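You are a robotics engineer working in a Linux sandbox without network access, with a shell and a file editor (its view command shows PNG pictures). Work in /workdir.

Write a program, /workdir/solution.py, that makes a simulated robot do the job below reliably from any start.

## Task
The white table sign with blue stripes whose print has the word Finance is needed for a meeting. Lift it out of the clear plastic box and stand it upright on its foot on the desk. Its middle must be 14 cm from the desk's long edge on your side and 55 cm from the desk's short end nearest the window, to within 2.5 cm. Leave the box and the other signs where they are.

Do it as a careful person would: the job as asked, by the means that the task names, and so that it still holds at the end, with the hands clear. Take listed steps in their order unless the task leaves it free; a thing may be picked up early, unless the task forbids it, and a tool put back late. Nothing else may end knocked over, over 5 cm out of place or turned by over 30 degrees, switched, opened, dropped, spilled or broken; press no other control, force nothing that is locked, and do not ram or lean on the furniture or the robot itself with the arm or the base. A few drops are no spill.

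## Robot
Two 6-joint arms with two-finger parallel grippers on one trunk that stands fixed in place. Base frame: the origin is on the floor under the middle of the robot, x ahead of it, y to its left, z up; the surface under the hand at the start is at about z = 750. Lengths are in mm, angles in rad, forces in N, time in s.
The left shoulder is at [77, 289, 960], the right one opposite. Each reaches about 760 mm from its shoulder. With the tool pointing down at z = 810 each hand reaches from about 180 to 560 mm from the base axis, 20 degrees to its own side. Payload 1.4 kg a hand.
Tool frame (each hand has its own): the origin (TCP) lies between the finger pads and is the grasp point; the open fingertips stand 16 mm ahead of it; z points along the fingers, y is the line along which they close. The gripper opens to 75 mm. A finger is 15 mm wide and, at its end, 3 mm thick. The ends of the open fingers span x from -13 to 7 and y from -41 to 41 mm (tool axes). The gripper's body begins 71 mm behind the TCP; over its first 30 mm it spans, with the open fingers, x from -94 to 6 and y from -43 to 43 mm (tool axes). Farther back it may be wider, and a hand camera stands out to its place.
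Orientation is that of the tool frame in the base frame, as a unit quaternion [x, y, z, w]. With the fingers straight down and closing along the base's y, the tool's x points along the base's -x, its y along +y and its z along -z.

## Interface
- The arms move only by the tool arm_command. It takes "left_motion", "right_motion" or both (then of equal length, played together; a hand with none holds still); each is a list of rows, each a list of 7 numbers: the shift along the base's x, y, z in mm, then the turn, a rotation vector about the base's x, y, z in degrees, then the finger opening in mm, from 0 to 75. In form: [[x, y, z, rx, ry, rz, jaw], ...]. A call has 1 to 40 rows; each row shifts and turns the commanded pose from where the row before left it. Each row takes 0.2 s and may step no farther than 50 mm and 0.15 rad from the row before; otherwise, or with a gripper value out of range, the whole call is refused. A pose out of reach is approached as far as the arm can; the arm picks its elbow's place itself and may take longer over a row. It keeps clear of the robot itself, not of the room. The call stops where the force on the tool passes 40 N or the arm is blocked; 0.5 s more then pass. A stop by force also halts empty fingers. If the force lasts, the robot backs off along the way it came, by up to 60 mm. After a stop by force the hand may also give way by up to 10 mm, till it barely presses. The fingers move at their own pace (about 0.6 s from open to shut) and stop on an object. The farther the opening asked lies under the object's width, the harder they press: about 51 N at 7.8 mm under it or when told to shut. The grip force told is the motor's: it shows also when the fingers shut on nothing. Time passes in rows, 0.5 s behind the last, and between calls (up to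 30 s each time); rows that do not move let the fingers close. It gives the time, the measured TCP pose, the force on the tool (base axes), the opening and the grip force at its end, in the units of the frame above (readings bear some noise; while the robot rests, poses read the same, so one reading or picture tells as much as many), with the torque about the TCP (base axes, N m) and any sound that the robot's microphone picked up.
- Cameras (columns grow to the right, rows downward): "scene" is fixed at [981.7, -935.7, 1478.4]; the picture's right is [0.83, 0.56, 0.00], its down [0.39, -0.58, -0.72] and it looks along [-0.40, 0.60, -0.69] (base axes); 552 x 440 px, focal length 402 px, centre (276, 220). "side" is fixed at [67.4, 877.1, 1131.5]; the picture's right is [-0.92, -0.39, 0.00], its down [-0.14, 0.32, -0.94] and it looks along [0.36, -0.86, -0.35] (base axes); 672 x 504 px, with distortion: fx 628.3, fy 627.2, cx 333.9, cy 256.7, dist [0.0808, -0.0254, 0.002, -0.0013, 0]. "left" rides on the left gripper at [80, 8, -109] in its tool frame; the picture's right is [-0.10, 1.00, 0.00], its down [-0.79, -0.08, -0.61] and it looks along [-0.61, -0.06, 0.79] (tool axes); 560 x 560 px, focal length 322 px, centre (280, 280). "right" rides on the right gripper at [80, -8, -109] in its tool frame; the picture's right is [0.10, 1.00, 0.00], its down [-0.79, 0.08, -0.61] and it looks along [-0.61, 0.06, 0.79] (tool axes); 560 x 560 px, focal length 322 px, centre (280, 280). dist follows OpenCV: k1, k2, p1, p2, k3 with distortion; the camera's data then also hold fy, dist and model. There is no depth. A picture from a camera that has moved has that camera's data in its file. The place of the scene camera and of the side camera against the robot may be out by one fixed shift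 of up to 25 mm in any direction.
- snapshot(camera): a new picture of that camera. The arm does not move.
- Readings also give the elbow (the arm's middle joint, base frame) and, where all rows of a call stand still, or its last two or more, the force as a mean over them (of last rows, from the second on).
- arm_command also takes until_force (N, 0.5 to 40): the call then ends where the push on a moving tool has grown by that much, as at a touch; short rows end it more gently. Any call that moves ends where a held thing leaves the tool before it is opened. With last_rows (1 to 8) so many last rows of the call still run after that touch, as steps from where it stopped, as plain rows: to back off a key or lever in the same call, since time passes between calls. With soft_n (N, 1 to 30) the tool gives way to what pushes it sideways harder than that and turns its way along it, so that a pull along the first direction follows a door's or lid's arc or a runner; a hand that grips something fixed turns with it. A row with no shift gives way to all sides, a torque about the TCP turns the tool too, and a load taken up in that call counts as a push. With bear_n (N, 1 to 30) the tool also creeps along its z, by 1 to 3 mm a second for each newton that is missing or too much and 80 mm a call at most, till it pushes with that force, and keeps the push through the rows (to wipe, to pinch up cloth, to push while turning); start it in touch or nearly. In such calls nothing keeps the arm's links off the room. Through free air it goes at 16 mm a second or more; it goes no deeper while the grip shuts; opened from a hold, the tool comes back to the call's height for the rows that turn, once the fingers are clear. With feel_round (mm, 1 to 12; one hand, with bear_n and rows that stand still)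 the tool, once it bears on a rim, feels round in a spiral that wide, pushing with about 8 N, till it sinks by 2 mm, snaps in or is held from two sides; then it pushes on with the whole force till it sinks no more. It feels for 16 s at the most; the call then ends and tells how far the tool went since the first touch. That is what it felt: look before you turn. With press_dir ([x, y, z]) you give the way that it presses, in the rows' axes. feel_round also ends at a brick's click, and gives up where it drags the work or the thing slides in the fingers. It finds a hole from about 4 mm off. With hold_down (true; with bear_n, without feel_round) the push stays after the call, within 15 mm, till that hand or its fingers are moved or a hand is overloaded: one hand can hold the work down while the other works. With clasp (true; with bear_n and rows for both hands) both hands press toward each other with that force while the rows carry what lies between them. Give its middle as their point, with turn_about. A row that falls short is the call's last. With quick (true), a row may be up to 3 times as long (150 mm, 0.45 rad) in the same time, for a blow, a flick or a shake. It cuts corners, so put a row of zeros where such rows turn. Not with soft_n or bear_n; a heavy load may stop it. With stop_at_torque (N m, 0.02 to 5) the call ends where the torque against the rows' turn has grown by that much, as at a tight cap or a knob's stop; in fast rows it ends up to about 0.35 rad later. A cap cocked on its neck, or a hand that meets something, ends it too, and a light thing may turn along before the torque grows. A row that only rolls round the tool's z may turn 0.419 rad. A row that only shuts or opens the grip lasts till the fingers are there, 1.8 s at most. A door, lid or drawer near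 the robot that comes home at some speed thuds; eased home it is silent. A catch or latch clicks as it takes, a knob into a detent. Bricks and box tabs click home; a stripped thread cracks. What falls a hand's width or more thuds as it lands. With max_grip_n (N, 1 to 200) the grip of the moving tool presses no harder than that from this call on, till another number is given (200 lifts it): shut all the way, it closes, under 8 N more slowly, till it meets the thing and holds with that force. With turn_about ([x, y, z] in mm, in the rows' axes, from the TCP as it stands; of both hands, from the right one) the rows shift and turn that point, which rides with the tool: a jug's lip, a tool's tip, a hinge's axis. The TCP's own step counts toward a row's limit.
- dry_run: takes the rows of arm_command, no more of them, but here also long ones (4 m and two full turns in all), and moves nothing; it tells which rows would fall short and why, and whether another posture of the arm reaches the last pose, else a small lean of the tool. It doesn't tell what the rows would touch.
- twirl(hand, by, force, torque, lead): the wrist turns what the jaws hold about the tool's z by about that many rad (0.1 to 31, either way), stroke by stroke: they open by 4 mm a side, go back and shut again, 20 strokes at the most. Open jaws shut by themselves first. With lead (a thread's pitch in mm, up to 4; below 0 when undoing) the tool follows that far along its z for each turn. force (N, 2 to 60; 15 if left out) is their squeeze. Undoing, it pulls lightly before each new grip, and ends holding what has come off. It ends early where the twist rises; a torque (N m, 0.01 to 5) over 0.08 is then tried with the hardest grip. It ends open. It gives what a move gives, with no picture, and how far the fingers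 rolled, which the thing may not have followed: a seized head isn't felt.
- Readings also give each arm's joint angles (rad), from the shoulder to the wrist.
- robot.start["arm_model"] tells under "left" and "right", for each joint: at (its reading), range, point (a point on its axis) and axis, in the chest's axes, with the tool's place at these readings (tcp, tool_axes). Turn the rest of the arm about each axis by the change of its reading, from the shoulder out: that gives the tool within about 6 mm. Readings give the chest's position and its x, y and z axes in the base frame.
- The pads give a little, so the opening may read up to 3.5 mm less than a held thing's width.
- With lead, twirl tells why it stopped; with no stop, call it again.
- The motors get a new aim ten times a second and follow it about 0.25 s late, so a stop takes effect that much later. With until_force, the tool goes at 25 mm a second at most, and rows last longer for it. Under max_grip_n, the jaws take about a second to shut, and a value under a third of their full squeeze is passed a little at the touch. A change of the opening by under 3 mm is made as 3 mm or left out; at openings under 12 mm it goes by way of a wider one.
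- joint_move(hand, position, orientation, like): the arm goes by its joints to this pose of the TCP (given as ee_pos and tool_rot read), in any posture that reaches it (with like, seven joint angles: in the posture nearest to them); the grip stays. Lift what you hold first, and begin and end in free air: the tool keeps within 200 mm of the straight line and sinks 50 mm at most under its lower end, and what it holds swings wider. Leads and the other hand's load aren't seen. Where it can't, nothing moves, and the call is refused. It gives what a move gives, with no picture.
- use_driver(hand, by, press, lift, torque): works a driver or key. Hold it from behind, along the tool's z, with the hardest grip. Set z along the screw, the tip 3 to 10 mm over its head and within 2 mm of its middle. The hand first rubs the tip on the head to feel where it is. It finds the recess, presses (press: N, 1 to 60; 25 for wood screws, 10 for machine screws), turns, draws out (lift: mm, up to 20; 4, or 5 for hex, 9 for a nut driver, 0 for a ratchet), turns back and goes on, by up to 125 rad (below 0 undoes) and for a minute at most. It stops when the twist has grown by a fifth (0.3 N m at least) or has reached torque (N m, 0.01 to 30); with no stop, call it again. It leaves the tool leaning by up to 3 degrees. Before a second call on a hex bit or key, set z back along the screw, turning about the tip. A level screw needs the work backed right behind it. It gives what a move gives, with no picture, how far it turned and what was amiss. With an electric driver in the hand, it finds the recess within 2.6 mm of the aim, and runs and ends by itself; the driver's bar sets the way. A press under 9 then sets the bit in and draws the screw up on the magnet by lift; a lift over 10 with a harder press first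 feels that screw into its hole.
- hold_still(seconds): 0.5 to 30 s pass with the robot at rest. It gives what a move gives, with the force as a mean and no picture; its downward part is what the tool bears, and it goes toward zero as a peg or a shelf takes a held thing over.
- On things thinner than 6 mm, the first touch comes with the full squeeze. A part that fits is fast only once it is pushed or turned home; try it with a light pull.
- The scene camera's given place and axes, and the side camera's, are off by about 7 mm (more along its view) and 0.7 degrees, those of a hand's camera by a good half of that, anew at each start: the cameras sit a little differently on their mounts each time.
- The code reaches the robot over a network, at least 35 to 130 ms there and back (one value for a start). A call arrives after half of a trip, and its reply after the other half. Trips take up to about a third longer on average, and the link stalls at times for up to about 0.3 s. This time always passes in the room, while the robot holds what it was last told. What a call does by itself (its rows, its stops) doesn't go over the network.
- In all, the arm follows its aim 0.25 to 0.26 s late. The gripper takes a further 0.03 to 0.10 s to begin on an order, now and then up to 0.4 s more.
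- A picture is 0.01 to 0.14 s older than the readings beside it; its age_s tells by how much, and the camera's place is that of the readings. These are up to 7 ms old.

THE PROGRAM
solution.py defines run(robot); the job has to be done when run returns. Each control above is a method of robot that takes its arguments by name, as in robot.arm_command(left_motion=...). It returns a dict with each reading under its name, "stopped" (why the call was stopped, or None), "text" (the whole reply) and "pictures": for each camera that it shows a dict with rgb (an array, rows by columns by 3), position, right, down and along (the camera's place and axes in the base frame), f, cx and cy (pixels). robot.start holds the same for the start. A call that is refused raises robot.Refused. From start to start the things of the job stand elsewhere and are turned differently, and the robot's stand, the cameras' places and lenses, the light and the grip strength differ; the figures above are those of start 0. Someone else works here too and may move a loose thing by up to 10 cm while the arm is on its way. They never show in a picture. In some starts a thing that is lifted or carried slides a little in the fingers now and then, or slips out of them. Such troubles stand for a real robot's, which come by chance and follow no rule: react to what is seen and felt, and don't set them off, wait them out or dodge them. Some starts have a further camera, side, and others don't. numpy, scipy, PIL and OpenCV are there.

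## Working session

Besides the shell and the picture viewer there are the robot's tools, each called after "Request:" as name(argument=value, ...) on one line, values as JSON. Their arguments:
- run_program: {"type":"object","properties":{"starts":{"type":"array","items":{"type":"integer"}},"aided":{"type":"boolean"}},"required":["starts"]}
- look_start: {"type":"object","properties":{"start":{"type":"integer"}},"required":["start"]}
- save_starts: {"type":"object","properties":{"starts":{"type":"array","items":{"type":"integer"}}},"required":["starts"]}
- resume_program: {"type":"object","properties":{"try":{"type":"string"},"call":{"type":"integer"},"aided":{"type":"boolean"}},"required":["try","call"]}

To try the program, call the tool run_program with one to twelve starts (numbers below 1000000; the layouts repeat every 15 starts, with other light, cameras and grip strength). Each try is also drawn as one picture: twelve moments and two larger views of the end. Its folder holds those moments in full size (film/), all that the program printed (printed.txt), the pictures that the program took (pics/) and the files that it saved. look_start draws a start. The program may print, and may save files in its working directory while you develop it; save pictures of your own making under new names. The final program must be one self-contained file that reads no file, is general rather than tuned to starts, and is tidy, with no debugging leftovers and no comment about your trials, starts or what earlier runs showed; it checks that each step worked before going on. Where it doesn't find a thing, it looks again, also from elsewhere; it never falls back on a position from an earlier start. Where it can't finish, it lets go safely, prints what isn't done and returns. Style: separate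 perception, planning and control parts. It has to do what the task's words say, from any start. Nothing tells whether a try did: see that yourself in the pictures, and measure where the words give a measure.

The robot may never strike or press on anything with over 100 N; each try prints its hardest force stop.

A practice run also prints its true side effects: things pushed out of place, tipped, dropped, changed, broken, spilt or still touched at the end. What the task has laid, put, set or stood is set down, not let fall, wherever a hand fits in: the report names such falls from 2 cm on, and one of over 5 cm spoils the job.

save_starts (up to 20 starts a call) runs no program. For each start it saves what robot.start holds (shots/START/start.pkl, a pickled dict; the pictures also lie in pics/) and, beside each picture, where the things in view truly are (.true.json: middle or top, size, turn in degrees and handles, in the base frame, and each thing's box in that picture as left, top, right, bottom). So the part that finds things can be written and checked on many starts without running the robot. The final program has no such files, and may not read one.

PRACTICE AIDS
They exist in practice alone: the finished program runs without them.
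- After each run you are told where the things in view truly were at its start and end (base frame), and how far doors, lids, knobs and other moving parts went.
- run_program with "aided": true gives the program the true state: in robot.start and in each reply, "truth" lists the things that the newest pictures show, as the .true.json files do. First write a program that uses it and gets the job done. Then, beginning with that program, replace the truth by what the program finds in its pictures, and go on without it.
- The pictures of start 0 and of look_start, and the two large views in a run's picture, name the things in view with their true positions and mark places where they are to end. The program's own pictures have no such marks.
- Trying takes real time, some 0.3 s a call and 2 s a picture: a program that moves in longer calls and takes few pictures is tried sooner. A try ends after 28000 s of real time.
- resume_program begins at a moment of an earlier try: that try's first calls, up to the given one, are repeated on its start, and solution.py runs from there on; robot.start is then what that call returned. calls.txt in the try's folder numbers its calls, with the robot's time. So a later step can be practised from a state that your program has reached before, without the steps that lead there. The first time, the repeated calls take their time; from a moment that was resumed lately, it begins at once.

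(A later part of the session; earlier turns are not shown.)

```bash
cd /workdir; cat src/g_control.py src/h_job.py; cat dev/rec.py dev/tail.py dev/mk.sh dev/d.sh
```

```text
# ============================================================================================
# Control
# ============================================================================================

class Setback(Exception):
    """A step didn't work; the job goes on with a fresh look at the desk."""


class Hands:
    """Moves the arms. Each move starts from the measured pose, which takes out the joints' sag."""

    ROW_TURN, MAX_ROWS = 0.13, 40

    def __init__(self, robot):
        self.robot, self.readings = robot, robot.start
        self.arms = {hand: Arm(robot.start, hand) for hand in ("left", "right")}
        self.jaw = {hand: min(75.0, robot.start[hand + "_width"]) for hand in self.arms}

    def pose(self, hand):
        return Pose(np.array(self.readings[hand + "_ee_pos"]), Rotation.from_quat(self.readings[hand + "_tool_rot"]).as_matrix())

    def width(self, hand):
        return self.readings[hand + "_width"]

    def force(self, hand):
        return np.array(self.readings[hand + "_force"])

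    def look(self, hand):
        return View(self.robot.snapshot(camera=hand)["pictures"][hand], self.pose(hand))

    def _play(self, paths, **options):
        """Runs the hands along lists of poses of equal length; tells why it stopped, if it did."""
        rows = {hand + "_motion": [[*(b.p - a.p).tolist(), *np.degrees(rotvec(b.R @ a.R.T)).tolist(), float(self.jaw[hand])]
                                   for a, b in zip(path, path[1:])] for hand, path in paths.items()}
        for first in range(0, max(map(len, rows.values())), self.MAX_ROWS):
            part = {name: motion[first:first + self.MAX_ROWS] for name, motion in rows.items()}
            self.readings = self.robot.arm_command(**part, **options)
            if self.readings["stopped"]:
                break
        return self.readings["stopped"]

    def _glide(self, curves, row_length, **options):
        """Follows curves (functions from 0..1 to a pose) with a soft start and a soft stop."""
        count = 2
        while True:
            shares = np.linspace(0, 1, count + 1)
            paths = {hand: [curve(s * s * (3 - 2 * s)) for s in shares] for hand, curve in curves.items()}
            excess = max(max(np.linalg.norm(b.p - a.p) / row_length, np.linalg.norm(rotvec(b.R @ a.R.T)) / self.ROW_TURN)
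                         for path in paths.values() for a, b in zip(path, path[1:]))
            if excess <= 1:
                return self._play({hand: path + path[-1:] for hand, path in paths.items()}, **options)
            count = max(count + 1, int(count * excess))

    def _by_joints(self, hand, target):
        arm = self.arms[hand]
        start, _ = arm.nearest(self.pose(hand), np.array(self.readings[hand + "_joint angles"])[arm.turning])
        end, _ = arm.nearest(target, start, arm.LIMIT_MARGIN)
        return lambda share: arm.forward(start + share * (end - start))

    def travel(self, row_length=45.0, **targets):
        """Takes one or both hands through free air, by ways that their joints allow."""
        return self._glide({hand: self._by_joints(hand, target) for hand, target in targets.items()}, row_length)

    def straight(self, hand, target, row_length=25.0, **options):
        start = self.pose(hand)
        return self._glide({hand: lambda share: start.toward(target, share)}, row_length, **options)

    def swing(self, hand, azimuth):
        """Turns the arm at its base alone, so that the other joints keep their errors."""
        start, arm = self.pose(hand), self.arms[hand]
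        angle = azimuth - arm.azimuth(start.p)
        return self._glide({hand: lambda share: start.turned(share * angle * UP, about=arm.base)}, 45.0)

    def set_jaw(self, hand, width):
        self.jaw[hand] = width
        self._play({hand: [self.pose(hand)] * 4})

    def let_go(self, hand):
        """Opens the fingers and draws them back along their own line, off what is between them."""
        self.set_jaw(hand, max(self.jaw[hand], 55.0))
        pose = self.pose(hand)
        self.straight(hand, pose.shifted(-100 * pose.R[:, 2]))

    def holds(self, hand):
        return self.jaw[hand] == 0 and 1.5 < self.width(hand) < 9

    def nudge(self, hand, shift):
        """One short step of the commanded pose, and time to settle."""
        start = self.pose(hand)
        return self._play({hand: [start] + [start.shifted(shift)] * 2})

    def lower_through_free_air(self, hand, target):
        """Tells whether the hand got there. Friction may hold it back once; a thing in the way does so twice."""
        for _ in range(2):
            if self.straight(hand, target, 15, until_force=15):
                return False
            if self.pose(hand).p[2] < target.p[2] + 9:
                return True
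        return False

    def lower_to_touch(self, hand, step=5.0):
        """Lowers what is held in steps till the soft arm no longer follows and feels a push from below.

        The last steps are taken back, so that the hand doesn't sink when the fingers open.
        """
        heights = [self.pose(hand).p[2]]
        while self.holds(hand) and heights[-1] > DESK_Z + 25 and len(heights) < 60:
            stopped = self.nudge(hand, -step * UP)
            heights.append(self.pose(hand).p[2])
            push = self.force(hand)[2]
            stalled = len(heights) > 4 and heights[-3] - heights[-1] < 0.7 * step
            if stopped or push > 7 or stalled and push > 2:
                self.nudge(hand, 2 * step * UP)
                return True
        return False


# ============================================================================================
# The job
# ============================================================================================

# Postures to look round in: radius, height, tilt and swing of the tool, and the azimuths of the base (degrees).
LOOKOUTS = {
    "left": [(335, 1070, 26, -52, (17, -10)), (300, 1070, 22, 40, (-40, -18, 5)), (290, 1070, 20, -35, (45, 20, -5, -30))],
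    "right": [(220, 1040, 13, 0, (35, 10, -15, -35, -55)), (205, 1060, 15, 0, (45, 22, 0, -22, -42, -62))],
}
TRAVEL_Z = 1020.0
GOOD_ENOUGH = 0.55 * TOLERANCE


class Job:
    """Looks round, moves the sign and looks again, till the sign stands where it should."""

    ROUNDS = 4

    def __init__(self, robot):
        self.robot, self.hands, self.finder = robot, Hands(robot), SignFinder()
        self.desk_survey = None
        self.box = None
        self.last_place = None
        self.set_down = False
        self.ruled_out = []

    def run(self):
        problem = "the sign has not been looked for"
        for rounds_left in range(self.ROUNDS, -1, -1):
            try:
                self.raise_hands()
                scene = self.look_round()
                miss = apart(scene.sign.p, scene.goal)
                problem = f"the sign stands {miss:.0f} mm from its place"
                if self.set_down and miss < (GOOD_ENOUGH if rounds_left > self.ROUNDS // 2 else 0.8 * TOLERANCE):
                    print(f"Done: {problem}.")
                    return
                if rounds_left:
                    self.move_sign(scene)
            except (Setback, self.robot.Refused) as setback:
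                problem = str(setback)
                print(f"Setback: {problem}.")
        print(f"Not done: {problem}.")

    # ---- Looking round

    def raise_hands(self):
        """Takes the hands up over everything, and shuts the fingers so that they hide little."""
        hands = self.hands
        for hand, arm in hands.arms.items():
            pose = hands.pose(hand)
            if pose.p[2] < TRAVEL_Z - 25:
                hands.straight(hand, within_reach(arm, pose.shifted((TRAVEL_Z - pose.p[2]) * UP)), 40)
            hands.jaw[hand] = 0.0

    def sweep(self, hand, lookout):
        """Takes pictures while the arm turns at its base; gives their survey and the signs in them."""
        (radius, z, *angles), azimuths = lookout[:4], np.radians(lookout[4])
        arm, views = self.hands.arms[hand], []
        if self.hands.travel(**{hand: arm.station(azimuths[0], radius, z, *np.radians(angles))}):
            raise Setback(f"the {hand} hand was stopped on its way to look round")
        for azimuth in azimuths:
            if views:
                self.hands.swing(hand, azimuth)
            views.append(self.hands.look(hand))
        expected = self.last_place and self.last_place @ CARD_ON_STAND
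        signs = [sign for view in views for sign in self.finder.find(view, expected)]
        borders = [line for view in views for line in desk_borders(view)] if hand == "right" else []
        return Survey(arm.base).add(views, [sign for sign in signs if sign.standing], borders), signs

    def likeliest(self, survey, signs):
        """The sighting most likely to be of the wanted sign, or None."""
        def likelihood(sign):
            place = survey.locate(sign).p
            if any(apart(place, other) < 60 for other in self.ruled_out):
                return 0
            known = self.last_place is not None and apart(place, self.last_place.p) < 70
            return sign.reads + 0.25 * known - max(0.0, 0.8 - sign.visible) - 0.1 * (sign.area < 2500)

        best = max((sign for sign in signs if sign.standing), key=likelihood, default=None)
        return best if best is not None and likelihood(best) > 0.52 else None

    def look_round(self):
        """Finds the desk, the box and the signs, from further places as long as one of them is missing."""
        left, left_signs = self.sweep("left", LOOKOUTS["left"][0])
        for lookout in LOOKOUTS["right"]:
            right, right_signs = self.sweep("right", lookout)
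            if right.knows_desk:
                break
        else:
            raise Setback("the desk's edge and end were not found")
        self.desk_survey = right
        sighting = self.likeliest(right, right_signs) if self.box else None
        sign = right.stand_of(sighting) if sighting else None
        if sign is not None and rim_distance(self.box.inverse().apply(sign.p)) < 0:
            sign = None
        others = right.all_stands()
        for lookout in LOOKOUTS["left"]:
            if lookout is not LOOKOUTS["left"][0]:
                left, left_signs = self.sweep("left", lookout)
            others += [stand for stand in left.all_stands() if all(apart(stand.p, other.p) > 120 for other in others)]
            sighting = self.likeliest(left, left_signs)
            if sign is None and sighting:
                sign = left.stand_of(sighting)
            if sign is not None:
                self.box = find_box(left, (self.box or sign).p, 160, 0.6 if self.box else 0.42) or self.box
                if self.box:
                    return Scene(right.desk, right.goal, sign, [other for other in others if apart(other.p, sign.p) > 100], self.box)
        raise Setback("the sign was not found" if sign is None else "the box was not found")

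    def measure(self, hand, poses, stand):
        """Reads and measures the sign from the first of the poses that shows it; gives the sighting and its survey."""
        for pose in poses:
            if self.hands.travel(**{hand: pose}):
                raise Setback(f"the {hand} hand was stopped on its way to the sign")
            view = self.hands.look(hand)
            signs = [sign for sign in self.finder.find(view, stand @ CARD_ON_STAND) if sign.standing]
            sign = max((sign for sign in signs if sign.wanted), key=lambda sign: sign.merit, default=None)
            if sign:
                survey = Survey(self.hands.arms[hand].base).add([view], [sign])
                if apart(survey.stand_of(sign).p, stand.p) > 40:
                    self.last_place = survey.stand_of(sign)
                    raise Setback("the sign is no longer where it was seen")
                return sign, survey
            if any(apart(sign.pose.p, stand.p) < 40 and sign.match > 0.88 and sign.visible > 0.8 and sign.reads < 0.45 for sign in signs):
                self.ruled_out.append(stand.p)
                raise Setback("the sign that was looked at is another one")
        raise Setback("the sign could not be read from near")

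    def look_at_held(self, grip):
        """The true frame under the foot of the sign that the left hand holds, by the right hand's camera, or None."""
        expected = self.hands.pose("left") @ grip.inverse()
        guesses = [expected @ Pose(np.array([0, aside, -20]), turn([0, pitch, 0])) @ CARD_ON_STAND
                   for aside in (-25, 0, 25) for pitch in (-0.1, 0.05, 0.2, 0.35)]
        survey, arm = self.desk_survey, self.hands.arms["right"]
        for aside in np.radians((21, 28, 35)):
            self.hands.swing("right", arm.azimuth(expected.p) - aside)
            view = self.hands.look("right")
            survey.add([view], [], list(desk_borders(view)))
            sign = self.finder.follow(view, [survey.correction(view).inverse() @ guess for guess in guesses])
            if sign and sign.reads > 0.5 and sign.lean < 0.7:
                seen = survey.locate(sign) @ CARD_ON_STAND.inverse()
                if np.linalg.norm(seen.p - expected.p) < 120:
                    return pointing(seen, expected.R[:, 0])
        return None

    # ---- Moving the sign

    def move_sign(self, scene):
        hand = "left" if scene.sign_in_box or scene.sign.p[1] > 0 else "right"
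        arm = self.hands.arms[hand]
        sign, survey = self.measure(hand, close_views(arm, scene.sign)[:3], scene.sign)
        scene.remeasure(survey.stand_of(sign), arm)
        if scene.sign_in_box:
            scene.box = find_box(survey, scene.box.p, 45, 0.33) or scene.box
        grip = plan_grip(arm, scene)
        place = grip and plan_place(arm, scene, grip)
        if place is None:
            raise Setback("no grip was found that takes the sign to its place")
        before = scene.sign
        self.take(hand, scene, grip, survey.correction(sign.view).R)
        if scene.far_to_go:
            self.carry(hand, scene, grip, place)
        else:
            self.shift(hand, scene, before, place)
        self.last_place = place
        self.set_down = self.hands.lower_to_touch(hand)
        self.hands.let_go(hand)

    def take(self, hand, scene, grip, error):
        """Measures once more from just beside the grip, comes down in stages and grips.

        The error is the turn by which the hand truly differs from its readings.
        """
        hands, arm = self.hands, self.hands.arms[hand]

        def above(height, aside=0.0):
            pose = scene.sign @ grip.shifted([0, aside, height])
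            return Pose(pose.p, error.T @ pose.R)

        side = 1 if hand == "left" else -1
        sign, survey = self.measure(hand, [within_reach(arm, above(120, side * aside)) for aside in (60, -75, 90)], scene.sign)
        scene.remeasure(survey.stand_of(sign), arm)
        error = survey.correction(sign.view).R
        hands.jaw[hand] = 62.0
        if hands.straight(hand, above(110)) or not all(hands.lower_through_free_air(hand, above(height)) for height in (70, 38, 12, 0)):
            raise Setback("the hand met something on its way down")
        hands.set_jaw(hand, 0.0)
        self.last_place, self.set_down = scene.sign, False
        if not hands.holds(hand):
            hands.let_go(hand)
            raise Setback("the fingers did not get hold of the sign")

    def check_hold(self, hand, stopped):
        if not self.hands.holds(hand):
            self.hands.let_go(hand)
            raise Setback("the sign slipped out of the fingers")

    def shift(self, hand, scene, stand, place):
        """Moves the sign a short way just over the desk."""
        hands, lift = self.hands, scene.carrying_height * UP
        start = hands.pose(hand)
        self.check_hold(hand, hands.straight(hand, start.shifted(lift)))
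        target = start.turned(wrapped(place.heading - stand.heading) * UP, about=scene.sign.p).shifted(lift + (place.p - stand.p) * [1, 1, 0])
        for _ in range(2):
            self.check_hold(hand, hands.straight(hand, target))

    def carry(self, hand, scene, grip, place):
        """Lifts the sign straight up, carries it high and brings it level over its place."""
        hands, arm = self.hands, self.hands.arms[hand]
        start, lift = hands.pose(hand), scene.carrying_height
        for height in (0.3 * lift, lift):
            self.check_hold(hand, hands.straight(hand, start.shifted(height * UP)))
        for pose in (start, place @ grip):
            self.check_hold(hand, hands.travel(35, **{hand: within_reach(arm, pose.shifted((lift + 40) * UP))}))
        self.last_place = place
        self.check_hold(hand, hands.straight(hand, within_reach(arm, place.shifted(140 * UP) @ grip)))
        for height in (45, 18) if hand == "left" else ():
            seen = self.look_at_held(grip)
            if seen is None:
                break
            target = hands.pose(hand).turned(righting(seen.R[:, 2]), about=seen.p).shifted(place.p + height * UP - seen.p)
            grip = seen.inverse() @ hands.pose(hand)
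            self.check_hold(hand, hands.straight(hand, within_reach(arm, target), 15))


def run(robot):
    Job(robot).run()

# ---- development only
import pickle as _pickle, builtins as _b, time as _time
np.set_printoptions(precision=1,suppress=True,linewidth=170)
_dbg=open('dbg.txt','w')
def dbg(*a): _b.print(*a,file=_dbg,flush=True)
class Rec:
    def __init__(s,robot):
        s.r=robot; s.start=robot.start; s.last=robot.start; s.log=[('start',robot.start,robot.start)]; s.tag=''; s.n=0; s.at=None; s.truth=robot.start.get('truth')
    def __getattr__(s,name):
        def call(**kw):
            import sys
            f=sys._getframe(1); names=[]
            while f and f.f_code.co_name!='run': names.append(f.f_code.co_name); f=f.f_back
            tag=s.tag or '/'.join(n for n in names[::-1] if not n.startswith('_') and n not in('call','<listcomp>','job'))
            rep=getattr(s.r,name)(**kw); s.n+=1
            if 'left_ee_pos' in rep: s.last=rep
            if rep.get('truth'): s.truth=rep['truth']
            s.log.append((tag,rep,s.last))
            if name=='arm_command':
                for h in('left','right'):
                    if h+'_motion' in kw:
                        m=np.array(kw[h+'_motion'])
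                        dbg(f'{s.n:3d}',tag,h[0],'t',rep['time'],'n',len(m),'d',m[:,:3].sum(0),'at',np.array(rep[h+'_ee_pos']),'F',rep[h+'_force'],'w',rep[h+'_width'],rep['stopped'] or '','REACH' if 'out of reach' in rep['text'] else '',s.sign())
            else: dbg(f'{s.n:3d}',tag,name,kw)
            return rep
        return call
    def sign(s):
        if not s.truth: return ''
        T=s.truth['things'] if isinstance(s.truth,dict) else s.truth
        if s.at is None:
            b=[t for t in T if t['name']=='clear storage box']
            if not b: return ''
            s.at=np.array(b[0]['centre']); s.others=[np.array(t['centre']) for t in T if t['name']=='table sign' and np.linalg.norm(s.at-t['centre'])>150]
        S=[t for t in T if t['name']=='table sign' and all(np.linalg.norm(o-t['centre'])>8 for o in s.others)]
        if not S: return ''
        t=min(S,key=lambda t:np.linalg.norm(s.at-t['centre'])); s.at=np.array(t['centre'])
        return f"| S {np.array(t['centre'])} y{t['yaw']:.0f} t{t['tilt']} foot{t['foot_top_z'][0]:.0f}"
    def save(s): _pickle.dump(s.log,open('log.pkl','wb'))

def recorded(body):
    def run(robot):
        r=Rec(robot)
        try: body(r)
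        except Exception as e:
            import traceback; dbg(traceback.format_exc()); _b.print('CRASH',repr(e))
        finally: r.save()
    return run
_run=run
def _body(r):
    global print
    r.Refused=r.r.Refused
    find_box0=type('X',(),{'score':0})
    def print(*a): dbg('PRINT',*a); _b.print(*a)
    def spy(obj,name,fmt):
        f=getattr(obj,name) if not isinstance(obj,dict) else obj[name]
        def g(*a,**k):
            o=f(*a,**k)
            try: dbg('    >>',name,fmt(o,*a))
            except Exception as e: dbg('    >>',name,'?',o is None)
            return o
        if isinstance(obj,dict): obj[name]=g
        else: setattr(obj,name,g)
    P=lambda p:None if p is None else f'{p.p} h{np.degrees(p.heading):.0f} up{np.degrees(p.R[:2,2])}'
    spy(Job,'look_round',lambda s,*a:f'goal {s.goal} sign {P(s.sign)} box {P(s.box)} others {[o.p[:2] for o in s.others]}')
    spy(Job,'measure',lambda o,*a:f'{P(o[1].stand_of(o[0]))} err {np.degrees(rotvec(o[1].correction(o[0].view).R))} m{o[0].match:.2f} r{o[0].reads:.2f}')
    spy(globals(),'find_box',lambda o,*a:P(o)+f' {find_box.score:.2f}')
    spy(Job,'look_at_held',lambda o,*a:P(o))
    spy(SignFinder,'find',lambda o,*a:' '.join(f'[{s.pose.p} l{np.degrees(s.lean):.0f} m{s.match:.2f} r{s.reads:.2f} v{s.visible:.1f} a{s.area:.0f}]' for s in o if s.match>.7 or s.reads>.35))
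    spy(globals(),'plan_grip',lambda g,*a:f'off {-g.p[0]:.0f} depth {SIGN_HEIGHT-g.p[2]:.0f} tilt {np.degrees(np.arcsin(g.R[0,2])):.0f}')
    spy(globals(),'plan_place',lambda o,*a:P(o))
    spy(Hands,'lower_to_touch',lambda o,*a:o)
    _run(r)
run=recorded(_body)
#!/bin/sh
cd /workdir; cat src/[a-z]_*.py dev/rec.py dev/tail.py > solution.py; python -c "import solution" ; rm -f dbg.txt
#!/bin/sh
# short view of a run's log
grep -v "snapshot\|sweep .* t \|sweep/\|>> find \|swing" /workdir/runs/$1/dbg.txt | sed 's/_body\///; s/run\///; s/move_sign\///; s/g\///g; s/others.*//; s/up\[0. 0.\]//g; s/lower_to_touch\///; s/\/straight//; s/  */ /g; s/\[ /[/g' | cut -c1-${2:-170}
```

```bash
cd /workdir; cat src/b_signs.py
```

```text
# ============================================================================================
# Perception
# ============================================================================================

class View:
    """A hand's picture with its camera and the hand's pose, and the colour measures that the detectors share."""

    def __init__(self, picture, hand):
        self.hand = hand
        self.rgb = picture["rgb"].astype(np.float32)
        axes = np.column_stack([picture["right"], picture["down"], picture["along"]])
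        self.camera = Pose(np.array(picture["position"], float), Rotation.from_matrix(axes).as_matrix())
        f = picture["f"]
        self.K = np.array([[f, 0, picture["cx"] - 0.5], [0, f, picture["cy"] - 0.5], [0, 0, 1.0]])
        self.grey = self.rgb.mean(axis=2)
        red, green, blue = np.log(cv2.GaussianBlur(self.rgb, (0, 0), 0.8) + 10).transpose(2, 0, 1)
        self.violet = 0.7 * blue + 0.3 * red - green
        self.warm = red - blue

    def project(self, points, camera=None):
        local = (camera or self.camera).inverse().apply(points) @ self.K.T
        return local[..., :2] / np.maximum(local[..., 2:], 1e-6)

    def rays(self, pixels, camera=None):
        pixels = np.asarray(pixels, float)
        local = np.concatenate([pixels, np.ones(pixels.shape[:-1] + (1,))], axis=-1) @ np.linalg.inv(self.K).T
        return local @ (camera or self.camera).R.T

    def on_level(self, pixels, z, camera=None):
        """Where the pixels' rays meet the horizontal plane at z."""
        origin, rays = (camera or self.camera).p, self.rays(pixels, camera)
        return origin + rays * (z - origin[2]) / np.minimum(rays[..., 2:], -1e-6)

    def shows(self, pixels):
        """Which pixels lie in the picture and beside the hand's own shut fingers."""
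        across, down = np.moveaxis((pixels - self.K[:2, 2]) / self.K[0, 0], -1, 0)
        inside = np.all((pixels >= 2) & (pixels <= np.array(self.grey.shape[::-1]) - 3), axis=-1)
        return inside & (down < np.minimum(1.2 * np.abs(across) - 0.22, 0.3))

    @staticmethod
    def sample(image, pixels):
        return map_coordinates(image, np.moveaxis(pixels[..., ::-1], -1, 0), order=1, mode="nearest")


# ---- Signs. A sign's pose is its card's: x along the print, y up the card, z out of its face.

TOP_STRIPE, BOTTOM_STRIPE = 15.5, 8.5
CARD_CORNERS = np.array([[-1, 1, 0], [1, 1, 0], [1, -1, 0], [-1, -1, 0]]) * [CARD_W / 2, CARD_H / 2, 0]
SIGN_CORNERS = np.array([[x, y, z] for x in (-SIGN_LENGTH / 2, SIGN_LENGTH / 2) for y, z in (
    (ABOVE_CARD_MIDDLE, 0), (-BELOW_CARD_MIDDLE, -FOOT_WIDTH / 2), (-BELOW_CARD_MIDDLE, FOOT_WIDTH / 2))])

WANTED_PRINT, WANTED_WORD = "Finance (Accounts) Group", "Finance"
LETTER_WIDTHS = {" ": 278, "i": 278, "(": 333, ")": 333, "t": 333, "r": 389, "a": 556, "c": 556,
                 "e": 556, "s": 556, "A": 722, "G": 778}  # thousandths of the type size; others 611
TYPE_SIZE, BASELINE = 13.75, 56.2


def draw_card(margin, scale=8):
    """The wanted card's stripes and ink as two coverage maps of 1 mm a pixel, and the word's box."""
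    size = (int(CARD_H + 2 * margin) * scale, int(CARD_W + 2 * margin) * scale)
    stripes, ink = np.zeros(size, np.uint8), np.zeros(size, np.uint8)

    def at(x, y):
        return int((x + margin) * scale), int((y + margin) * scale)

    for top, bottom in ((0, TOP_STRIPE), (CARD_H - BOTTOM_STRIPE, CARD_H)):
        (x0, y0), (x1, y1) = at(0, top), at(CARD_W, bottom)
        stripes[y0:y1, x0:x1] = 255
    cv2.circle(ink, at(17.9, 29.9), int(8.3 * scale), 200, int(1.5 * scale))
    cv2.line(ink, at(18, 25.7), at(18, 33.7), 200, int(1.6 * scale))
    widths = np.array([LETTER_WIDTHS.get(letter, 611) for letter in WANTED_PRINT]) * TYPE_SIZE / 1000
    lefts = (CARD_W - widths.sum()) / 2 + np.concatenate([[0], np.cumsum(widths)])
    font_scale, stroke = 0.385 * scale, int(1.9 * scale)
    for letter, left, width in zip(WANTED_PRINT, lefts, widths):
        glyph = np.zeros((24 * scale, 24 * scale), np.uint8)
        cv2.putText(glyph, letter, (4 * scale, int(15.2 * scale)), cv2.FONT_HERSHEY_SIMPLEX, font_scale, 255, stroke)
        columns = np.flatnonzero(glyph.any(axis=0))
        if len(columns):
            (x0, y0), (x1, _) = at(left + 0.7, BASELINE - 16), at(left + width - 0.6, 0)
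            glyph = cv2.resize(glyph[:, columns[0]:columns[-1] + 1], (x1 - x0, 24 * scale))
            ink[y0:y0 + 24 * scale, x0:x1] |= glyph
    maps = [cv2.resize(m, None, fx=1 / scale, fy=1 / scale, interpolation=cv2.INTER_AREA).astype(np.float32) / 255
            for m in (stripes, ink)]
    rows = slice(int(margin + BASELINE - 12), int(margin + BASELINE + 4))
    word = rows, slice(int(margin + lefts[0] - 2), int(margin + lefts[len(WANTED_WORD)] + 3))
    line = rows, slice(int(margin + lefts[0] - 2), int(margin + lefts[-1] + 2))
    return maps[0], maps[1], word, line


CARD_ON_STAND = Pose(BELOW_CARD_MIDDLE * UP, np.array([[1.0, 0, 0], [0, 0, -1], [0, 1, 0]]))


def stand_at(point, heading):
    """The frame under the middle of an upright sign's foot: x along the sign, z up."""
    return Pose(np.array(point, float), turn(heading * UP))


def facing(camera, card):
    """Both faces bear the same print: this gives the one that the camera sees."""
    return card if card.R[:, 2] @ (camera.p - card.p) > 0 else Pose(card.p, card.R * [-1, 1, -1])


@dataclass
class Sign:
    pose: Pose
    view: View
    match: float     # how well the stripes and the white field fit, 0 to 1
    reads: float     # how well the print agrees with the wanted one, -1 to 1
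    visible: float   # the share of the card that nothing hides

    @property
    def wanted(self):
        return self.reads > 0.56 and self.match > 0.65 and self.visible > 0.65 and self.area > 2500

    @property
    def standing(self):
        return self.lean < 0.25 and (self.match > 0.76 or self.wanted)

    @property
    def at_desk_level(self):
        height = 12 + (BELOW_CARD_MIDDLE - 12) * max(0.0, self.pose.R[2, 1])
        return abs(self.pose.p[2] - DESK_Z - height) < 15 + 0.12 * np.linalg.norm(self.pose.p - self.view.camera.p)

    @property
    def merit(self):
        return self.match + 0.3 * self.reads + 0.2 * self.visible

    @property
    def lean(self):
        return angle_between(self.pose.R[:, 1], UP)

    @property
    def pixels(self):
        return self.view.project(self.pose.apply(CARD_CORNERS))

    @property
    def area(self):
        return cv2.contourArea(self.pixels.astype(np.float32))


class SignFinder:
    """Finds table signs by their stripes and fits the drawn card to the picture for a full pose."""

    MARGIN = 8
    LEVELS = ((3, 6, 6, 0.45), (2, 3, 6, 0.55), (1, 1.5, 4, 0.55), (1, 0.8, 4, 0.5))  # step, blur, rounds, match

    def __init__(self):
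        self.stripes, self.ink, self.word, self.line = draw_card(self.MARGIN)
        self.card = np.zeros_like(self.stripes)
        self.card[self.MARGIN:-self.MARGIN, self.MARGIN:-self.MARGIN] = 1
        self.white = 1 - np.maximum(self.stripes, self.ink)

    def find(self, view, expected=None):
        """All signs in the view that stand or lie on the desk, beginning with a card that is expected."""
        signs = [] if expected is None else [self.follow(view, [expected])]
        signs = [sign for sign in signs if sign is not None]
        for pose in self._drafts(view, self._guesses(view))[:24]:
            if not any(self._covers(sign, pose) and sign.match > 0.85 and (sign.standing or sign.wanted) for sign in signs):
                signs += [sign for sign in [self._fit(view, pose)] if sign is not None and sign.at_desk_level]
        signs.sort(key=lambda sign: -sign.merit)
        return [sign for k, sign in enumerate(signs) if not any(self._covers(s, sign.pose) for s in signs[:k])]

    def follow(self, view, guesses):
        """The best fit near the guessed poses of one card, or None."""
        fits = [self._fit(view, pose) for pose in self._drafts(view, guesses)[:4]]
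        return max((sign for sign in fits if sign is not None), key=lambda sign: sign.merit, default=None)

    def _drafts(self, view, guesses):
        drafts = [self._slide(view, facing(view.camera, guess)) for guess in guesses]
        return [pose for _, pose in sorted(filter(None, drafts), key=lambda draft: -draft[0])]

    @staticmethod
    def _covers(sign, pose):
        middle = sign.view.project(pose.p)
        return cv2.pointPolygonTest(sign.pixels.astype(np.float32), tuple(map(float, middle)), False) >= 0

    @staticmethod
    def _stripe_ends(view):
        found = []
        for threshold in (0.4, 0.28, 0.19, 0.13, 0.08):
            count, labels, stats, _ = cv2.connectedComponentsWithStats((view.violet > threshold).astype(np.uint8))
            for k in np.flatnonzero(stats[1:, cv2.CC_STAT_AREA] > 30) + 1:
                x, y, w, h, area = stats[k]
                points = np.argwhere(labels[y:y + h, x:x + w] == k)[:, ::-1] + [x, y]
                middle = points.mean(axis=0)
                spread, axes = np.linalg.eigh(np.cov(points.T))
                along = (points - middle) @ axes[:, 1]
                if np.ptp(along) < 25 or spread[1] < 12 * spread[0] or area < 0.4 * np.ptp(along) * np.sqrt(12 * spread[0]):
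                    continue
                ends = middle + np.outer(np.percentile(along, [1, 99]), axes[:, 1])
                if not any(min(np.abs(ends - e).max(), np.abs(ends[::-1] - e).max()) < 5 for e in found):
                    found.append(ends)
        return sorted(found, key=lambda e: -np.linalg.norm(e[1] - e[0]))[:16]

    def _guesses(self, view):
        """Poses of standing and of lying signs that would put a stripe where one is seen."""
        for ends in self._stripe_ends(view):
            if view.rays(ends)[:, 2].max() > -0.05:
                continue
            slope = view.on_level(ends, view.camera.p[2] - 1) - view.camera.p
            full_length_z = view.camera.p[2] - CARD_W / np.linalg.norm(slope[1] - slope[0])
            along = unit(slope[1] - slope[0])
            for roll, stripe_z in ((0, 100), (1.8, 5), (-1.8, 5)):
                up = turn(along * roll) @ UP
                axes = np.column_stack([along, up, np.cross(along, up)])
                heights = [DESK_Z + stripe_z]
                if DESK_Z - 80 < full_length_z < view.camera.p[2] - 60:
                    heights.append(full_length_z)
                for z in heights:
                    middle = view.on_level(ends, z).mean(axis=0)
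                    if np.linalg.norm(middle - view.camera.p) < 1500:
                        yield Pose(middle - up * (CARD_H - TOP_STRIPE) / 2, axes)

    @staticmethod
    def _homography(view, pose):
        local = view.camera.inverse() @ pose
        return view.K @ np.column_stack([local.R[:, 0], local.R[:, 1], local.p])

    def _rectify(self, view, pose, step, extra=0):
        """Violet, grey and in-picture maps of the card's plane, and the map from their pixels to mm."""
        rows, columns = (int(round((n + 2 * extra) / step)) for n in self.card.shape)
        grid = np.array([[step, 0, -step * (columns - 1) / 2], [0, -step, step * (rows - 1) / 2], [0, 0, 1]])
        warp = self._homography(view, pose) @ grid
        flags = cv2.INTER_LINEAR | cv2.WARP_INVERSE_MAP
        maps = [cv2.warpPerspective(m, warp, (columns, rows), flags=flags, borderMode=cv2.BORDER_CONSTANT, borderValue=v)
                for m, v in ((view.violet, 0), (view.grey, -1e4))]
        inside = (maps[1] >= 0).astype(np.float32)
        return maps[0], maps[1] * inside, inside, grid

    @staticmethod
    def _in_sight(view, pose):
        depth = view.camera.inverse().apply(pose.apply(CARD_CORNERS))[:, 2]
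        return depth.min() > 40 and pose.R[:, 2] @ unit(view.camera.p - pose.p) > 0.1

    def _slide(self, view, pose, step=4, reach=92):
        """Shifts a guess in its own plane to where the stripes fit best."""
        if not self._in_sight(view, pose):
            return None
        violet, grey, _, _ = self._rectify(view, pose, step, reach)
        size = tuple(int(round(n / step)) for n in self.card.shape[::-1])
        stripes, white = (cv2.GaussianBlur(cv2.resize(m, size, interpolation=cv2.INTER_AREA), (0, 0), 1)
                          for m in (self.stripes, self.white))
        score = 0.7 * cv2.matchTemplate(cv2.GaussianBlur(np.clip(violet, 0.05, 0.5), (0, 0), 1), stripes, cv2.TM_CCOEFF_NORMED)
        grey = np.maximum(grey, 0.6 * np.percentile(grey, 90))
        score += 0.3 * cv2.matchTemplate(grey, white[2:-2, 2:-2], cv2.TM_CCOEFF_NORMED)[2:-2, 2:-2]
        _, best, _, (column, row) = cv2.minMaxLoc(score)
        shift = np.array([column - (score.shape[1] - 1) / 2, (score.shape[0] - 1) / 2 - row, 0]) * step
        return (best, pose.shifted(pose.R @ shift)) if best > 0.25 else None

    @staticmethod
    def _contrast(image, weight, blur, window):
        """The image, blurred, less its local mean and over its local spread: free of light and haze."""
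        def mean(values, sigma):
            return cv2.GaussianBlur(values * weight, (0, 0), sigma) / (cv2.GaussianBlur(weight, (0, 0), sigma) + 1e-3)

        def wide_mean(values):
            box = (int(window * 3) | 1,) * 2
            return cv2.blur(cv2.blur(values * weight, box), box) / (cv2.blur(cv2.blur(weight, box), box) + 1e-3)

        image = mean(image, blur)
        image -= wide_mean(image)
        power = wide_mean(image * image)
        return image / np.sqrt(power + 0.1 * power.mean() + 1e-9)

    def _compare(self, view, pose, step, blur):
        """The picture and the model as (seen, drawn, weight) for the stripes and for the brightness."""
        violet, grey, inside, grid = self._rectify(view, pose, step)
        stripes, white, card = (cv2.resize(m, grey.shape[::-1], interpolation=cv2.INTER_AREA)
                                for m in (self.stripes, self.white, self.card))
        paper = np.percentile(grey[white * card > 0.9], 75)
        dark = ((grey < 0.45 * paper) & (violet < 0.22) & (card > 0)).astype(np.uint8)
        kernel = np.ones((int(6 / step) | 1,) * 2, np.uint8)
        free = inside * (1 - cv2.dilate(cv2.morphologyEx(dark, cv2.MORPH_OPEN, kernel), kernel))
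        corners = view.project(pose.apply(CARD_CORNERS))
        width = np.linalg.norm(corners[1] + corners[2] - corners[0] - corners[3]) / 2
        height = cv2.contourArea(corners.astype(np.float32)) / width
        soft = np.minimum(0.8 * np.array([CARD_W / width, CARD_H / max(height, 1)]), 6) / step
        stripes, white = (cv2.GaussianBlur(m, (0, 0), sigmaX=soft[0], sigmaY=soft[1]) for m in (stripes, white))
        core = (cv2.GaussianBlur(card, (0, 0), sigmaX=soft[0], sigmaY=soft[1]) > 0.95) * free
        layers = [(self._contrast(seen, weight, blur / step, 14 / step),
                   self._contrast(drawn, weight, blur / step, 14 / step), weight)
                  for seen, drawn, weight in ((np.maximum(violet, 0), stripes, free), (grey, white, core))]
        return layers, grid, float((free * card).sum() / card.sum())

    def _fit(self, view, start):
        """Fits from coarse to fine. With an end of the card hidden, only the print tells its length."""
        sign, layers = self._descend(view, start, start, self.LEVELS)
        if sign is not None and sign.reads < 0.7:
            pose = self._by_print(view, sign.pose, *layers[1])
            other, _ = self._descend(view, pose, start, self.LEVELS[2:]) if pose else (None, None)
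            if other is not None and other.reads > 0.55 and other.merit > sign.merit:
                return other
        return sign

    def _descend(self, view, pose, start, levels):
        """Gauss-Newton on the card's pose; a weak pull keeps it near the attitude it started with."""
        for step, blur, rounds, needed in levels:
            for _ in range(rounds):
                if not self._in_sight(view, pose):
                    return None, None
                layers, grid, visible = self._compare(view, pose, step, blur)
                if visible < 0.35:
                    return None, None
                change = self._correction(view, pose, start, layers, grid, step, blur)
                pose = pose.turned(change[3:]).shifted(change[:3])
                if np.abs(change * [1, 1, 1, 100, 100, 100]).max() < 0.1 * blur:
                    break
            match = min(self._agreement(*layer) for layer in layers)
            if match < needed:
                return None, None
        seen, drawn, weight = layers[1]
        reads = [self._agreement(self._letters(seen[box], weight[box]), self._letters(drawn[box], weight[box]), weight[box])
                 for box in (self.word, self.line) if weight[box].mean() > 0.3]
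        return Sign(pose, view, match, float(np.mean(reads)) if reads else 0.0, visible), layers

    def _by_print(self, view, pose, seen, drawn, weight, reach=45):
        """The pose that the best shift and stretch of the line of print give, if that fits at all."""
        rows = self.line[0]
        seen = np.pad(self._letters(seen[rows], weight[rows]) * weight[rows], ((0, 0), (reach, reach)))
        drawn = self._letters(cv2.GaussianBlur(self.white, (0, 0), 1.2)[rows], np.ones_like(weight[rows]))
        drawn[:, :self.line[1].start] = drawn[:, self.line[1].stop:] = 0
        fits = []
        for stretch in np.exp(np.arange(-0.2, 0.21, 0.01)):
            warp = np.array([[stretch, 0, (1 - stretch) * (drawn.shape[1] - 1) / 2], [0, 1, 0]])
            scores = cv2.matchTemplate(seen, cv2.warpAffine(drawn, warp, drawn.shape[::-1]), cv2.TM_CCORR_NORMED)[0]
            fits.append((scores.max(), stretch, scores.argmax() - reach))
        score, stretch, shift = max(fits)
        if score < 0.3:
            return None
        pixels = view.project(pose.apply(CARD_CORNERS * [stretch, 1, 1] + [shift, 0, 0]))

        def moved(change):
            return pose.turned(change[3:]).shifted(change[:3])

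        return moved(least_squares(lambda change: (view.project(moved(change).apply(CARD_CORNERS)) - pixels).ravel(),
                                   np.zeros(6), method="lm").x)

    def _correction(self, view, pose, start, layers, grid, step, blur):
        base = self._homography(view, pose) @ grid
        rows, columns = np.indices(layers[0][0].shape, dtype=np.float32)
        points = np.stack([columns, rows, np.ones_like(rows)]).reshape(3, -1)
        flows = []
        for change in np.diag([1, 1, 1, 0.01, 0.01, 0.01]):
            moved = self._homography(view, pose.turned(change[3:]).shifted(change[:3])) @ grid
            d = (np.linalg.solve(base, moved - base) / change.sum()).astype(np.float32) @ points
            flows.append(d[:2] - points[:2] * d[2])
        flows = np.array(flows)
        normal = np.diag([0, 0, 0, 1, 1, 1]) / 0.15 ** 2
        gradient = normal @ np.concatenate([np.zeros(3), rotvec(pose.R @ start.R.T)])
        for seen, drawn, weight in layers:
            down, across = np.gradient((seen + drawn) / 2)
            jacobian = flows[:, 0] * across.ravel() + flows[:, 1] * down.ravel()
            error = (seen - drawn).ravel()
            trust = weight.ravel() / (1 + error ** 2) * (step / blur) ** 2 * 0.3
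            normal = normal + (jacobian * trust) @ jacobian.T
            gradient = gradient + (jacobian * trust) @ error
        return -np.linalg.solve(normal + 1e-4 * np.eye(6), gradient)

    @staticmethod
    def _agreement(seen, drawn, weight):
        a, b = (m - (m * weight).sum() / (weight.sum() + 1e-6) for m in (seen, drawn))
        return float((a * b * weight).sum() / np.sqrt((a * a * weight).sum() * (b * b * weight).sum() + 1e-9))

    @staticmethod
    def _letters(line, weight):
        """A line of print without what all lines of print share."""
        return line - cv2.blur(line * weight, (31, 1)) / (cv2.blur(weight, (31, 1)) + 1e-3)
```

```bash
cd /workdir; cat src/c_desk.py src/d_box.py; dev/d.sh 014_start505 200 | head -60
```

```text
# ---- The desk. Its frame lies at the near corner by the window, which is on the robot's right:
# x leads inward from the long edge (border 0), y inward from the short end (border 1).

def colour_steps(view):
    """Pixels where warm wood gives way to something cooler, and the way toward the wood."""
    tint = cv2.GaussianBlur(view.rgb[..., 0] - view.rgb[..., 2], (0, 0), 1.3) * 1000 / np.median(view.grey[:200])
    across, down = (cv2.Sobel(tint, cv2.CV_32F, *order) for order in ((1, 0), (0, 1)))
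    rows, columns = np.nonzero(cv2.Canny(across.astype(np.int16), down.astype(np.int16), 50, 100, L2gradient=True))
    pixels = np.column_stack([columns, rows]).astype(float)
    inward = np.column_stack([across[rows, columns], down[rows, columns]])
    inward /= np.linalg.norm(inward, axis=1, keepdims=True)
    inner, outer = (view.sample(view.warm, pixels + reach * inward) for reach in (5, -9))
    keep = (inner - outer > 0.1) & view.shows(pixels)
    return pixels[keep], inward[keep]


def straight_runs(pixels, count=4):
    """The longest straight rows among the pixels, each as its two ends."""
    random = np.random.default_rng(0)
    for _ in range(count):
        if len(pixels) < 50:
            return
        first, second = pixels[random.integers(len(pixels), size=(2, 300))]
        normals = (second - first)[:, ::-1] * [1, -1]
        normals /= np.linalg.norm(normals, axis=1, keepdims=True) + 1e-9
        near = np.abs(normals @ pixels.T - (normals * first).sum(axis=1, keepdims=True)) < 1.2
        members = near[np.argmax(near.sum(axis=1) * normals.any(axis=1))]
        for _ in range(3):
            middle = pixels[members].mean(axis=0)
            along, normal = np.linalg.svd(pixels[members] - middle, full_matrices=False)[2]
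            members = np.abs((pixels - middle) @ normal) < 1.3
        if members.sum() < 50:
            return
        yield middle + np.outer(np.percentile((pixels[members] - middle) @ along, [8, 92]), along)
        pixels = pixels[~members]


def ends_the_desk(view, ends, border):
    """Whether there is wood all along the inner side of this line and none beyond it."""
    first, second = view.on_level(ends, DESK_Z)
    inward = unit(np.cross(UP, second - first))
    inward *= np.sign(inward[border])

    def warmth(distances, overhang):
        along = first + np.outer(np.linspace(-overhang, 1 + overhang, 30), second - first)
        pixels = view.project(along + np.multiply.outer(distances, inward)[:, None]).reshape(-1, 2)
        return view.sample(view.warm, pixels[view.shows(pixels)])

    inner, outer = warmth(np.arange(15, 100, 10), 0), warmth(-np.arange(15, 260, 10), 0.3)
    if min(len(inner), len(outer)) < 30:
        return False
    between = np.median(inner) - 0.1
    return np.mean(outer > between) < 0.15 and np.mean(inner > between) > 0.7 and np.median(inner) > 0.05


def top_edge(view, runs, border):
    """The board's side shows as a narrow band: of the lines next to the longest, take the inner one."""
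    first, second = view.on_level(runs[0], DESK_Z)
    inward = unit(np.cross(UP, second - first))
    depths = [(view.on_level(ends, DESK_Z) - first) @ inward * np.sign(inward[border]) for ends in runs]
    return runs[np.argmax([depth.mean() if depth.max() < 14 and np.ptp(depth) < 4 else -1 for depth in depths])]


def desk_borders(view):
    """The desk's borders in this view, as (view, border, two pixels on it)."""
    pixels, inward = colour_steps(view)
    points = view.on_level(pixels, DESK_Z)
    along = view.on_level(pixels + inward[:, ::-1] * [1, -1], DESK_Z) - points
    onto = view.on_level(pixels + inward, DESK_Z) - points
    near = np.linalg.norm(points - view.camera.p, axis=1) < 1000
    for border in (0, 1):
        runs_along = np.abs(along[:, border]) < 0.6 * np.abs(along[:, 1 - border])
        faces_inward = np.cross(along, onto)[:, 2] * along[:, 1 - border] * (2 * border - 1) > 0
        runs = [ends for ends in straight_runs(pixels[near & runs_along & faces_inward]) if ends_the_desk(view, ends, border)]
        if runs:
            yield view, border, top_edge(view, runs, border)


class Survey:
    """Measures the desk and the signs on it from pictures between which only an arm's base turned.

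    A hand's camera lies degrees away from where it is read, but in one posture that error stays.
    It is found together with the scene: the desk's borders are straight and square, and signs of
    known size stand upright on it. Besides this shared error, each picture has a small one of its own.
    """

    SHARED_SPREAD = np.array([20, 20, 6, 0.06, 0.06, 0.06])
    OWN_SPREAD = np.array([0.003, 0.003, 0.003, 0.005])

    def __init__(self, pivot):
        self.pivot = pivot
        self.views, self.borders, self.sightings = [], [], []
        self.corner, self.shared = np.zeros(3), np.zeros(6)
        self.own, self.stands = np.zeros((0, 4)), np.zeros((0, 4))
        self.knows_desk = False

    @property
    def desk(self):
        return stand_at([*self.corner[:2], DESK_Z], self.corner[2])

    @property
    def goal(self):
        return self.desk.apply([FROM_EDGE, FROM_END, 0])

    def add(self, views, standing, borders=()):
        """Takes in views between which nothing has moved, with their standing signs and desk borders."""
        first = len(self.stands)
        self.views += views
        self.own = np.vstack([self.own, np.zeros((len(views), 4))])
        for sign in standing:
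            place = self.locate(sign)
            gaps = np.linalg.norm(self.stands[first:, :2] - place.p[:2], axis=1)
            if not np.any(gaps < 90):
                self.stands = np.vstack([self.stands, [*place.p[:2], 0, place.heading]])
            self.sightings.append((sign, first + np.argmin(gaps) if np.any(gaps < 90) else len(self.stands) - 1))
        self.borders += borders
        self._adjust()
        return self

    def camera(self, view):
        """Where the view's camera truly was. Straight ahead of its base, the hand is where it is read."""
        own = self.own[self.views.index(view)]
        ahead = min((self._azimuth(other) for other in self.views), key=abs)
        link = turn(self._azimuth(view) * UP)
        shift = link @ self.shared[:3] - turn(ahead * UP) @ self.shared[:3] * [1, 1, 0]
        camera = view.camera.turned(link @ (self.shared[3:] + own[:3]), about=view.hand.p).shifted(shift)
        return camera.turned(own[3] * UP, about=self.pivot)

    def correction(self, view):
        """The motion that takes what is measured in this view to where it truly is."""
        return self.camera(view) @ view.camera.inverse()

    def locate(self, sign):
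        return self.correction(sign.view) @ sign.pose

    def stand_of(self, sign):
        """The adjusted place of a sign that was taken in as standing."""
        return self._stand(next(index for seen, index in self.sightings if seen is sign))

    def all_stands(self):
        return [self._stand(index) for index in range(len(self.stands))]

    def _azimuth(self, view):
        return azimuth_of(view.hand.p - self.pivot)

    def _stand(self, index):
        x, y, rise, heading = self.stands[index]
        return stand_at([x, y, DESK_Z + rise], heading)

    def _border_errors(self, view, camera, border, ends):
        """Pixels from the seen line to the modelled one."""
        desk = self.desk
        normal = camera.R.T @ unit(np.cross(desk.p - camera.p, desk.R[:, 1 - border]))
        return view.rays(ends, Pose(np.zeros(3), np.eye(3))) @ normal * view.K[0, 0] / np.linalg.norm(normal[:2])

    def _errors(self, values, borders, scale):
        self.corner, self.shared, own, stands = np.split(values, np.cumsum([3, 6, self.own.size]))
        self.own, self.stands = own.reshape(-1, 4), stands.reshape(-1, 4)
        cameras = {view: self.camera(view) for view in self.views}
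        groups = [self._border_errors(view, cameras[view], border, ends) / 0.7 for view, border, ends in borders]
        for sign, index in self.sightings:
            camera = cameras[sign.view]
            card = facing(camera, self._stand(index) @ CARD_ON_STAND)
            groups.append((sign.view.project(card.apply(CARD_CORNERS), camera) - sign.pixels).ravel())
        misfits = [np.mean(group ** 2) / scale ** 2 + 1e-9 for group in groups]
        errors = [group * np.sqrt(np.log1p(misfit) / misfit) for group, misfit in zip(groups, misfits)]
        priors = [self.shared / self.SHARED_SPREAD, (self.own / self.OWN_SPREAD).ravel(), self.stands[:, 2] / 2, self.corner / 1e4]
        return np.concatenate(errors + priors)

    def _likely_borders(self):
        """The border lines that most views agree on, and the corner where they meet."""
        likely, corner = [], np.zeros(3)
        for border in (0, 1):
            lines = [line for line in self.borders if line[1] == border]
            marks = np.array([view.on_level(ends, DESK_Z, self.camera(view))[:, border].mean() for view, _, ends in lines])
            if lines:
                corner[border] = max(np.sort(marks), key=lambda mark: np.sum(np.abs(marks - mark) < 60))
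                likely += [line for line, mark in zip(lines, marks) if abs(mark - corner[border]) < 80]
        return likely, corner

    def _adjust(self):
        """Least squares in which an observation counts ever less the worse it fits as a whole."""
        borders, corner = self._likely_borders()
        values = np.concatenate([self.corner if self.knows_desk else corner, self.shared, self.own.ravel(), self.stands.ravel()])
        for scale in (4, 1.5) if self.knows_desk else (20, 4, 1.5):
            values = least_squares(self._errors, values, args=(borders, scale), x_scale="jac", ftol=1e-3, max_nfev=12).x
        self._errors(values, borders, 1)
        agreed = [border for view, border, ends in borders
                  if np.abs(self._border_errors(view, self.camera(view), border, ends)).max() < 3]
        self.knows_desk = agreed.count(0) >= 2 and agreed.count(1) >= 2


# ---- The box. Its frame lies on the desk under its middle, with y along its length.

def rim_distance(points):
    """How far points, given in the box's frame, lie outside the middle line of its rim, seen from above."""
    beyond = np.abs(points[..., :2]) - [BOX_WIDTH / 2 - BOX_CORNER, BOX_LENGTH / 2 - BOX_CORNER]
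    return np.linalg.norm(np.maximum(beyond, 0), axis=-1) + np.minimum(beyond.max(axis=-1), 0) - BOX_CORNER


def find_box(survey, near, reach, least_score, step=3):
    """The box within reach of a point, or None. Its clear rim shows as a cool band over the wood."""
    def plane(cells):
        return np.moveaxis(np.mgrid[-cells:cells + 1, -cells:cells + 1, 0:1][..., 0], 0, -1) * float(step)

    around, outline = plane(81 + reach // step), plane(81)
    points = around + [near[0], near[1], DESK_Z + BOX_HEIGHT - 4]
    coolness, shown = 0, 0
    for view in survey.views:
        pixels = view.project(points, survey.camera(view))
        warm = view.sample(view.warm, pixels)
        band = cv2.GaussianBlur(warm, (0, 0), RIM_WIDTH / step) - cv2.GaussianBlur(warm, (0, 0), 3 / step)
        coolness, shown = coolness + np.clip(band / 0.03, -1, 1) * view.shows(pixels), shown + view.shows(pixels)
    coolness = (coolness / np.maximum(shown, 1)).astype(np.float32)
    fits = []
    for heading in np.radians(np.arange(-90, 90, 2)):
        rim = np.exp(-0.5 * (rim_distance(outline @ turn(heading * UP)) / (0.3 * RIM_WIDTH)) ** 2).astype(np.float32)
        _, score, _, (column, row) = cv2.minMaxLoc(cv2.matchTemplate(coolness, rim / rim.sum(), cv2.TM_CCORR))
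        fits.append((score, heading, row, column))
    score, heading, row, column = max(fits)
    find_box.score = score
    return stand_at([*points[row + 81, column + 81, :2], DESK_Z], heading) if score > least_score else None
 1 raise_hands l t 1.6 n 5 d [-44.1 -23.6 71. ] at [321.7 441.9 1015.5] F [0.1, -0.4, -1.1] w 75.1 | S [520. 71. 808.] y0 t0 foot754
 2 raise_hands r t 2.8 n 3 d [-29.4 -5.9 71.2] at [333.4 -243.8 1015.6] F [-2.0, -1.0, -2.3] w 75.1 | S [520. 71. 808.] y0 t0 foot754
 >> find_box [511.6 69.6 750. ] h0 0.79
 >> look_round goal [346.7 -253. 750. ] sign [514.6 69.6 749.2] h180 box [511.6 69.6 750. ] h0 
 17 measure/travel l t 22.2 n 7 d [50.6 -114.8 -86.9] at [439.7 126.6 991.2] F [-1.9, 0.6, 0.4] w 0.0 | S [520. 71. 808.] y0 t0 foot754
 >> measure [516. 70.1 750.7] h177 err [0.2 -0.3 0. ] m0.97 r0.79
 >> find_box [516. 70.1 750. ] h-2 0.45
 >> plan_grip off 65 depth 52 tilt 25
 >> plan_place [346.7 -253. 750. ] h-39 
 19 take/measure/travel l t 26.0 n 8 d [14.5 6.8 -65. ] at [455.1 132.5 929.6] F [1.2, 1.0, 1.3] w 0.0 | S [520. 71. 808.] y0 t0 foot754
 >> measure [514.8 68. 750.6] h177 err [-0.2 -0.9 0. ] m0.94 r0.74
 21 take l t 27.9 n 5 d [-5.3 -61.2 -13.5] at [449.5 73.1 910.7] F [-4.2, 3.4, -1.7] w 61.8 | S [520. 71. 808.] y0 t0 foot754
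 22 take/<genexpr>/lower_through_free_air l t 30.0 n 5 d [0.3 -1.8 -34.6] at [452.6 70.4 881.4] F [0.7, 0.2, 2.1] w 61.8 | S [520. 71. 808.] y0 t0 foot754
 23 take/<genexpr>/lower_through_free_air l t 32.3 n 5 d [-2.8 0.9 -37.3] at [448.6 70.4 843.6] F [0.6, -0.1, 1.7] w 61.8 | S [520. 71. 808.] y0 t0 foot754
 24 take/<genexpr>/lower_through_free_air l t 34.1 n 3 d [1.2 0.9 -25.5] at [450.9 69.4 818.7] F [0.1, 0.3, 1.3] w 61.8 | S [520. 71. 808.] y0 t0 foot754
 25 take/<genexpr>/lower_through_free_air l t 35.4 n 3 d [-1.1 1.9 -12.6] at [449.3 71.9 806.3] F [0.9, 0.5, 2.2] w 61.8 | S [520. 71. 808.] y0 t0 foot754
 26 take/set_jaw l t 36.9 n 3 d [0. 0. 0.] at [449.1 71.6 805.1] F [-1.3, 0.5, 2.4] w 3.8 | S [520. 71. 808.] y0 t0 foot754
 27 carry l t 38.5 n 5 d [0. 0. 64.8] at [440.2 77.5 850.3] F [-1.5, 2.1, -3.7] w 3.8 | S [510. 77. 826.] y0 t9 foot757
 28 carry l t 41.5 n 12 d [8.9 -5.9 170.8] at [452.3 70. 1029.1] F [-4.4, 3.5, -4.8] w 3.2 | S [510. 68. 924.] y1 t29 foot827
 29 carry/travel l t 42.6 n 3 d [-7.5 4.1 32. ] at [445.5 75.7 1062.3] F [-5.1, 3.9, -4.5] w 3.2 | S [502. 72. 957.] y0 t30 foot860
 30 carry/travel l t 46.0 n 13 d [-195.5 -188. -0.8] at [266.3 -103.7 1064.6] F [3.7, -3.5, 4.0] w 3.5 | S [322. -129. 958.] y-29 t29 foot861
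 31 carry l t 48.3 n 10 d [19.3 -85.8 -119.1] at [272.4 -187.5 952.3] F [4.0, -9.0, 2.8] w 0.0 stopped in row 8 (left hand): the held thing left the tool; the commanded pose is now the measured one | 
 32 carry/check_hold/let_go/set_jaw l t 49.7 n 3 d [0. 0. 0.] at [272.2 -187.5 950.7] F [2.0, -2.6, 0.6] w 54.8 | S [389. -170. 904.] y-25 t102 foot862
 33 carry/check_hold/let_go l t 51.3 n 7 d [-30.4 28.5 90.9] at [249.2 -165.2 1020.5] F [-0.6, 2.3, -0.5] w 54.8 REACH | S [389. -170. 904.] y-25 t102 foot862
PRINT Setback: the sign slipped out of the fingers.
PRINT Setback: the sign was not found.
PRINT Setback: the sign was not found.
PRINT Setback: the sign was not found.
PRINT Setback: the sign was not found.
PRINT Not done: the sign was not found.
```

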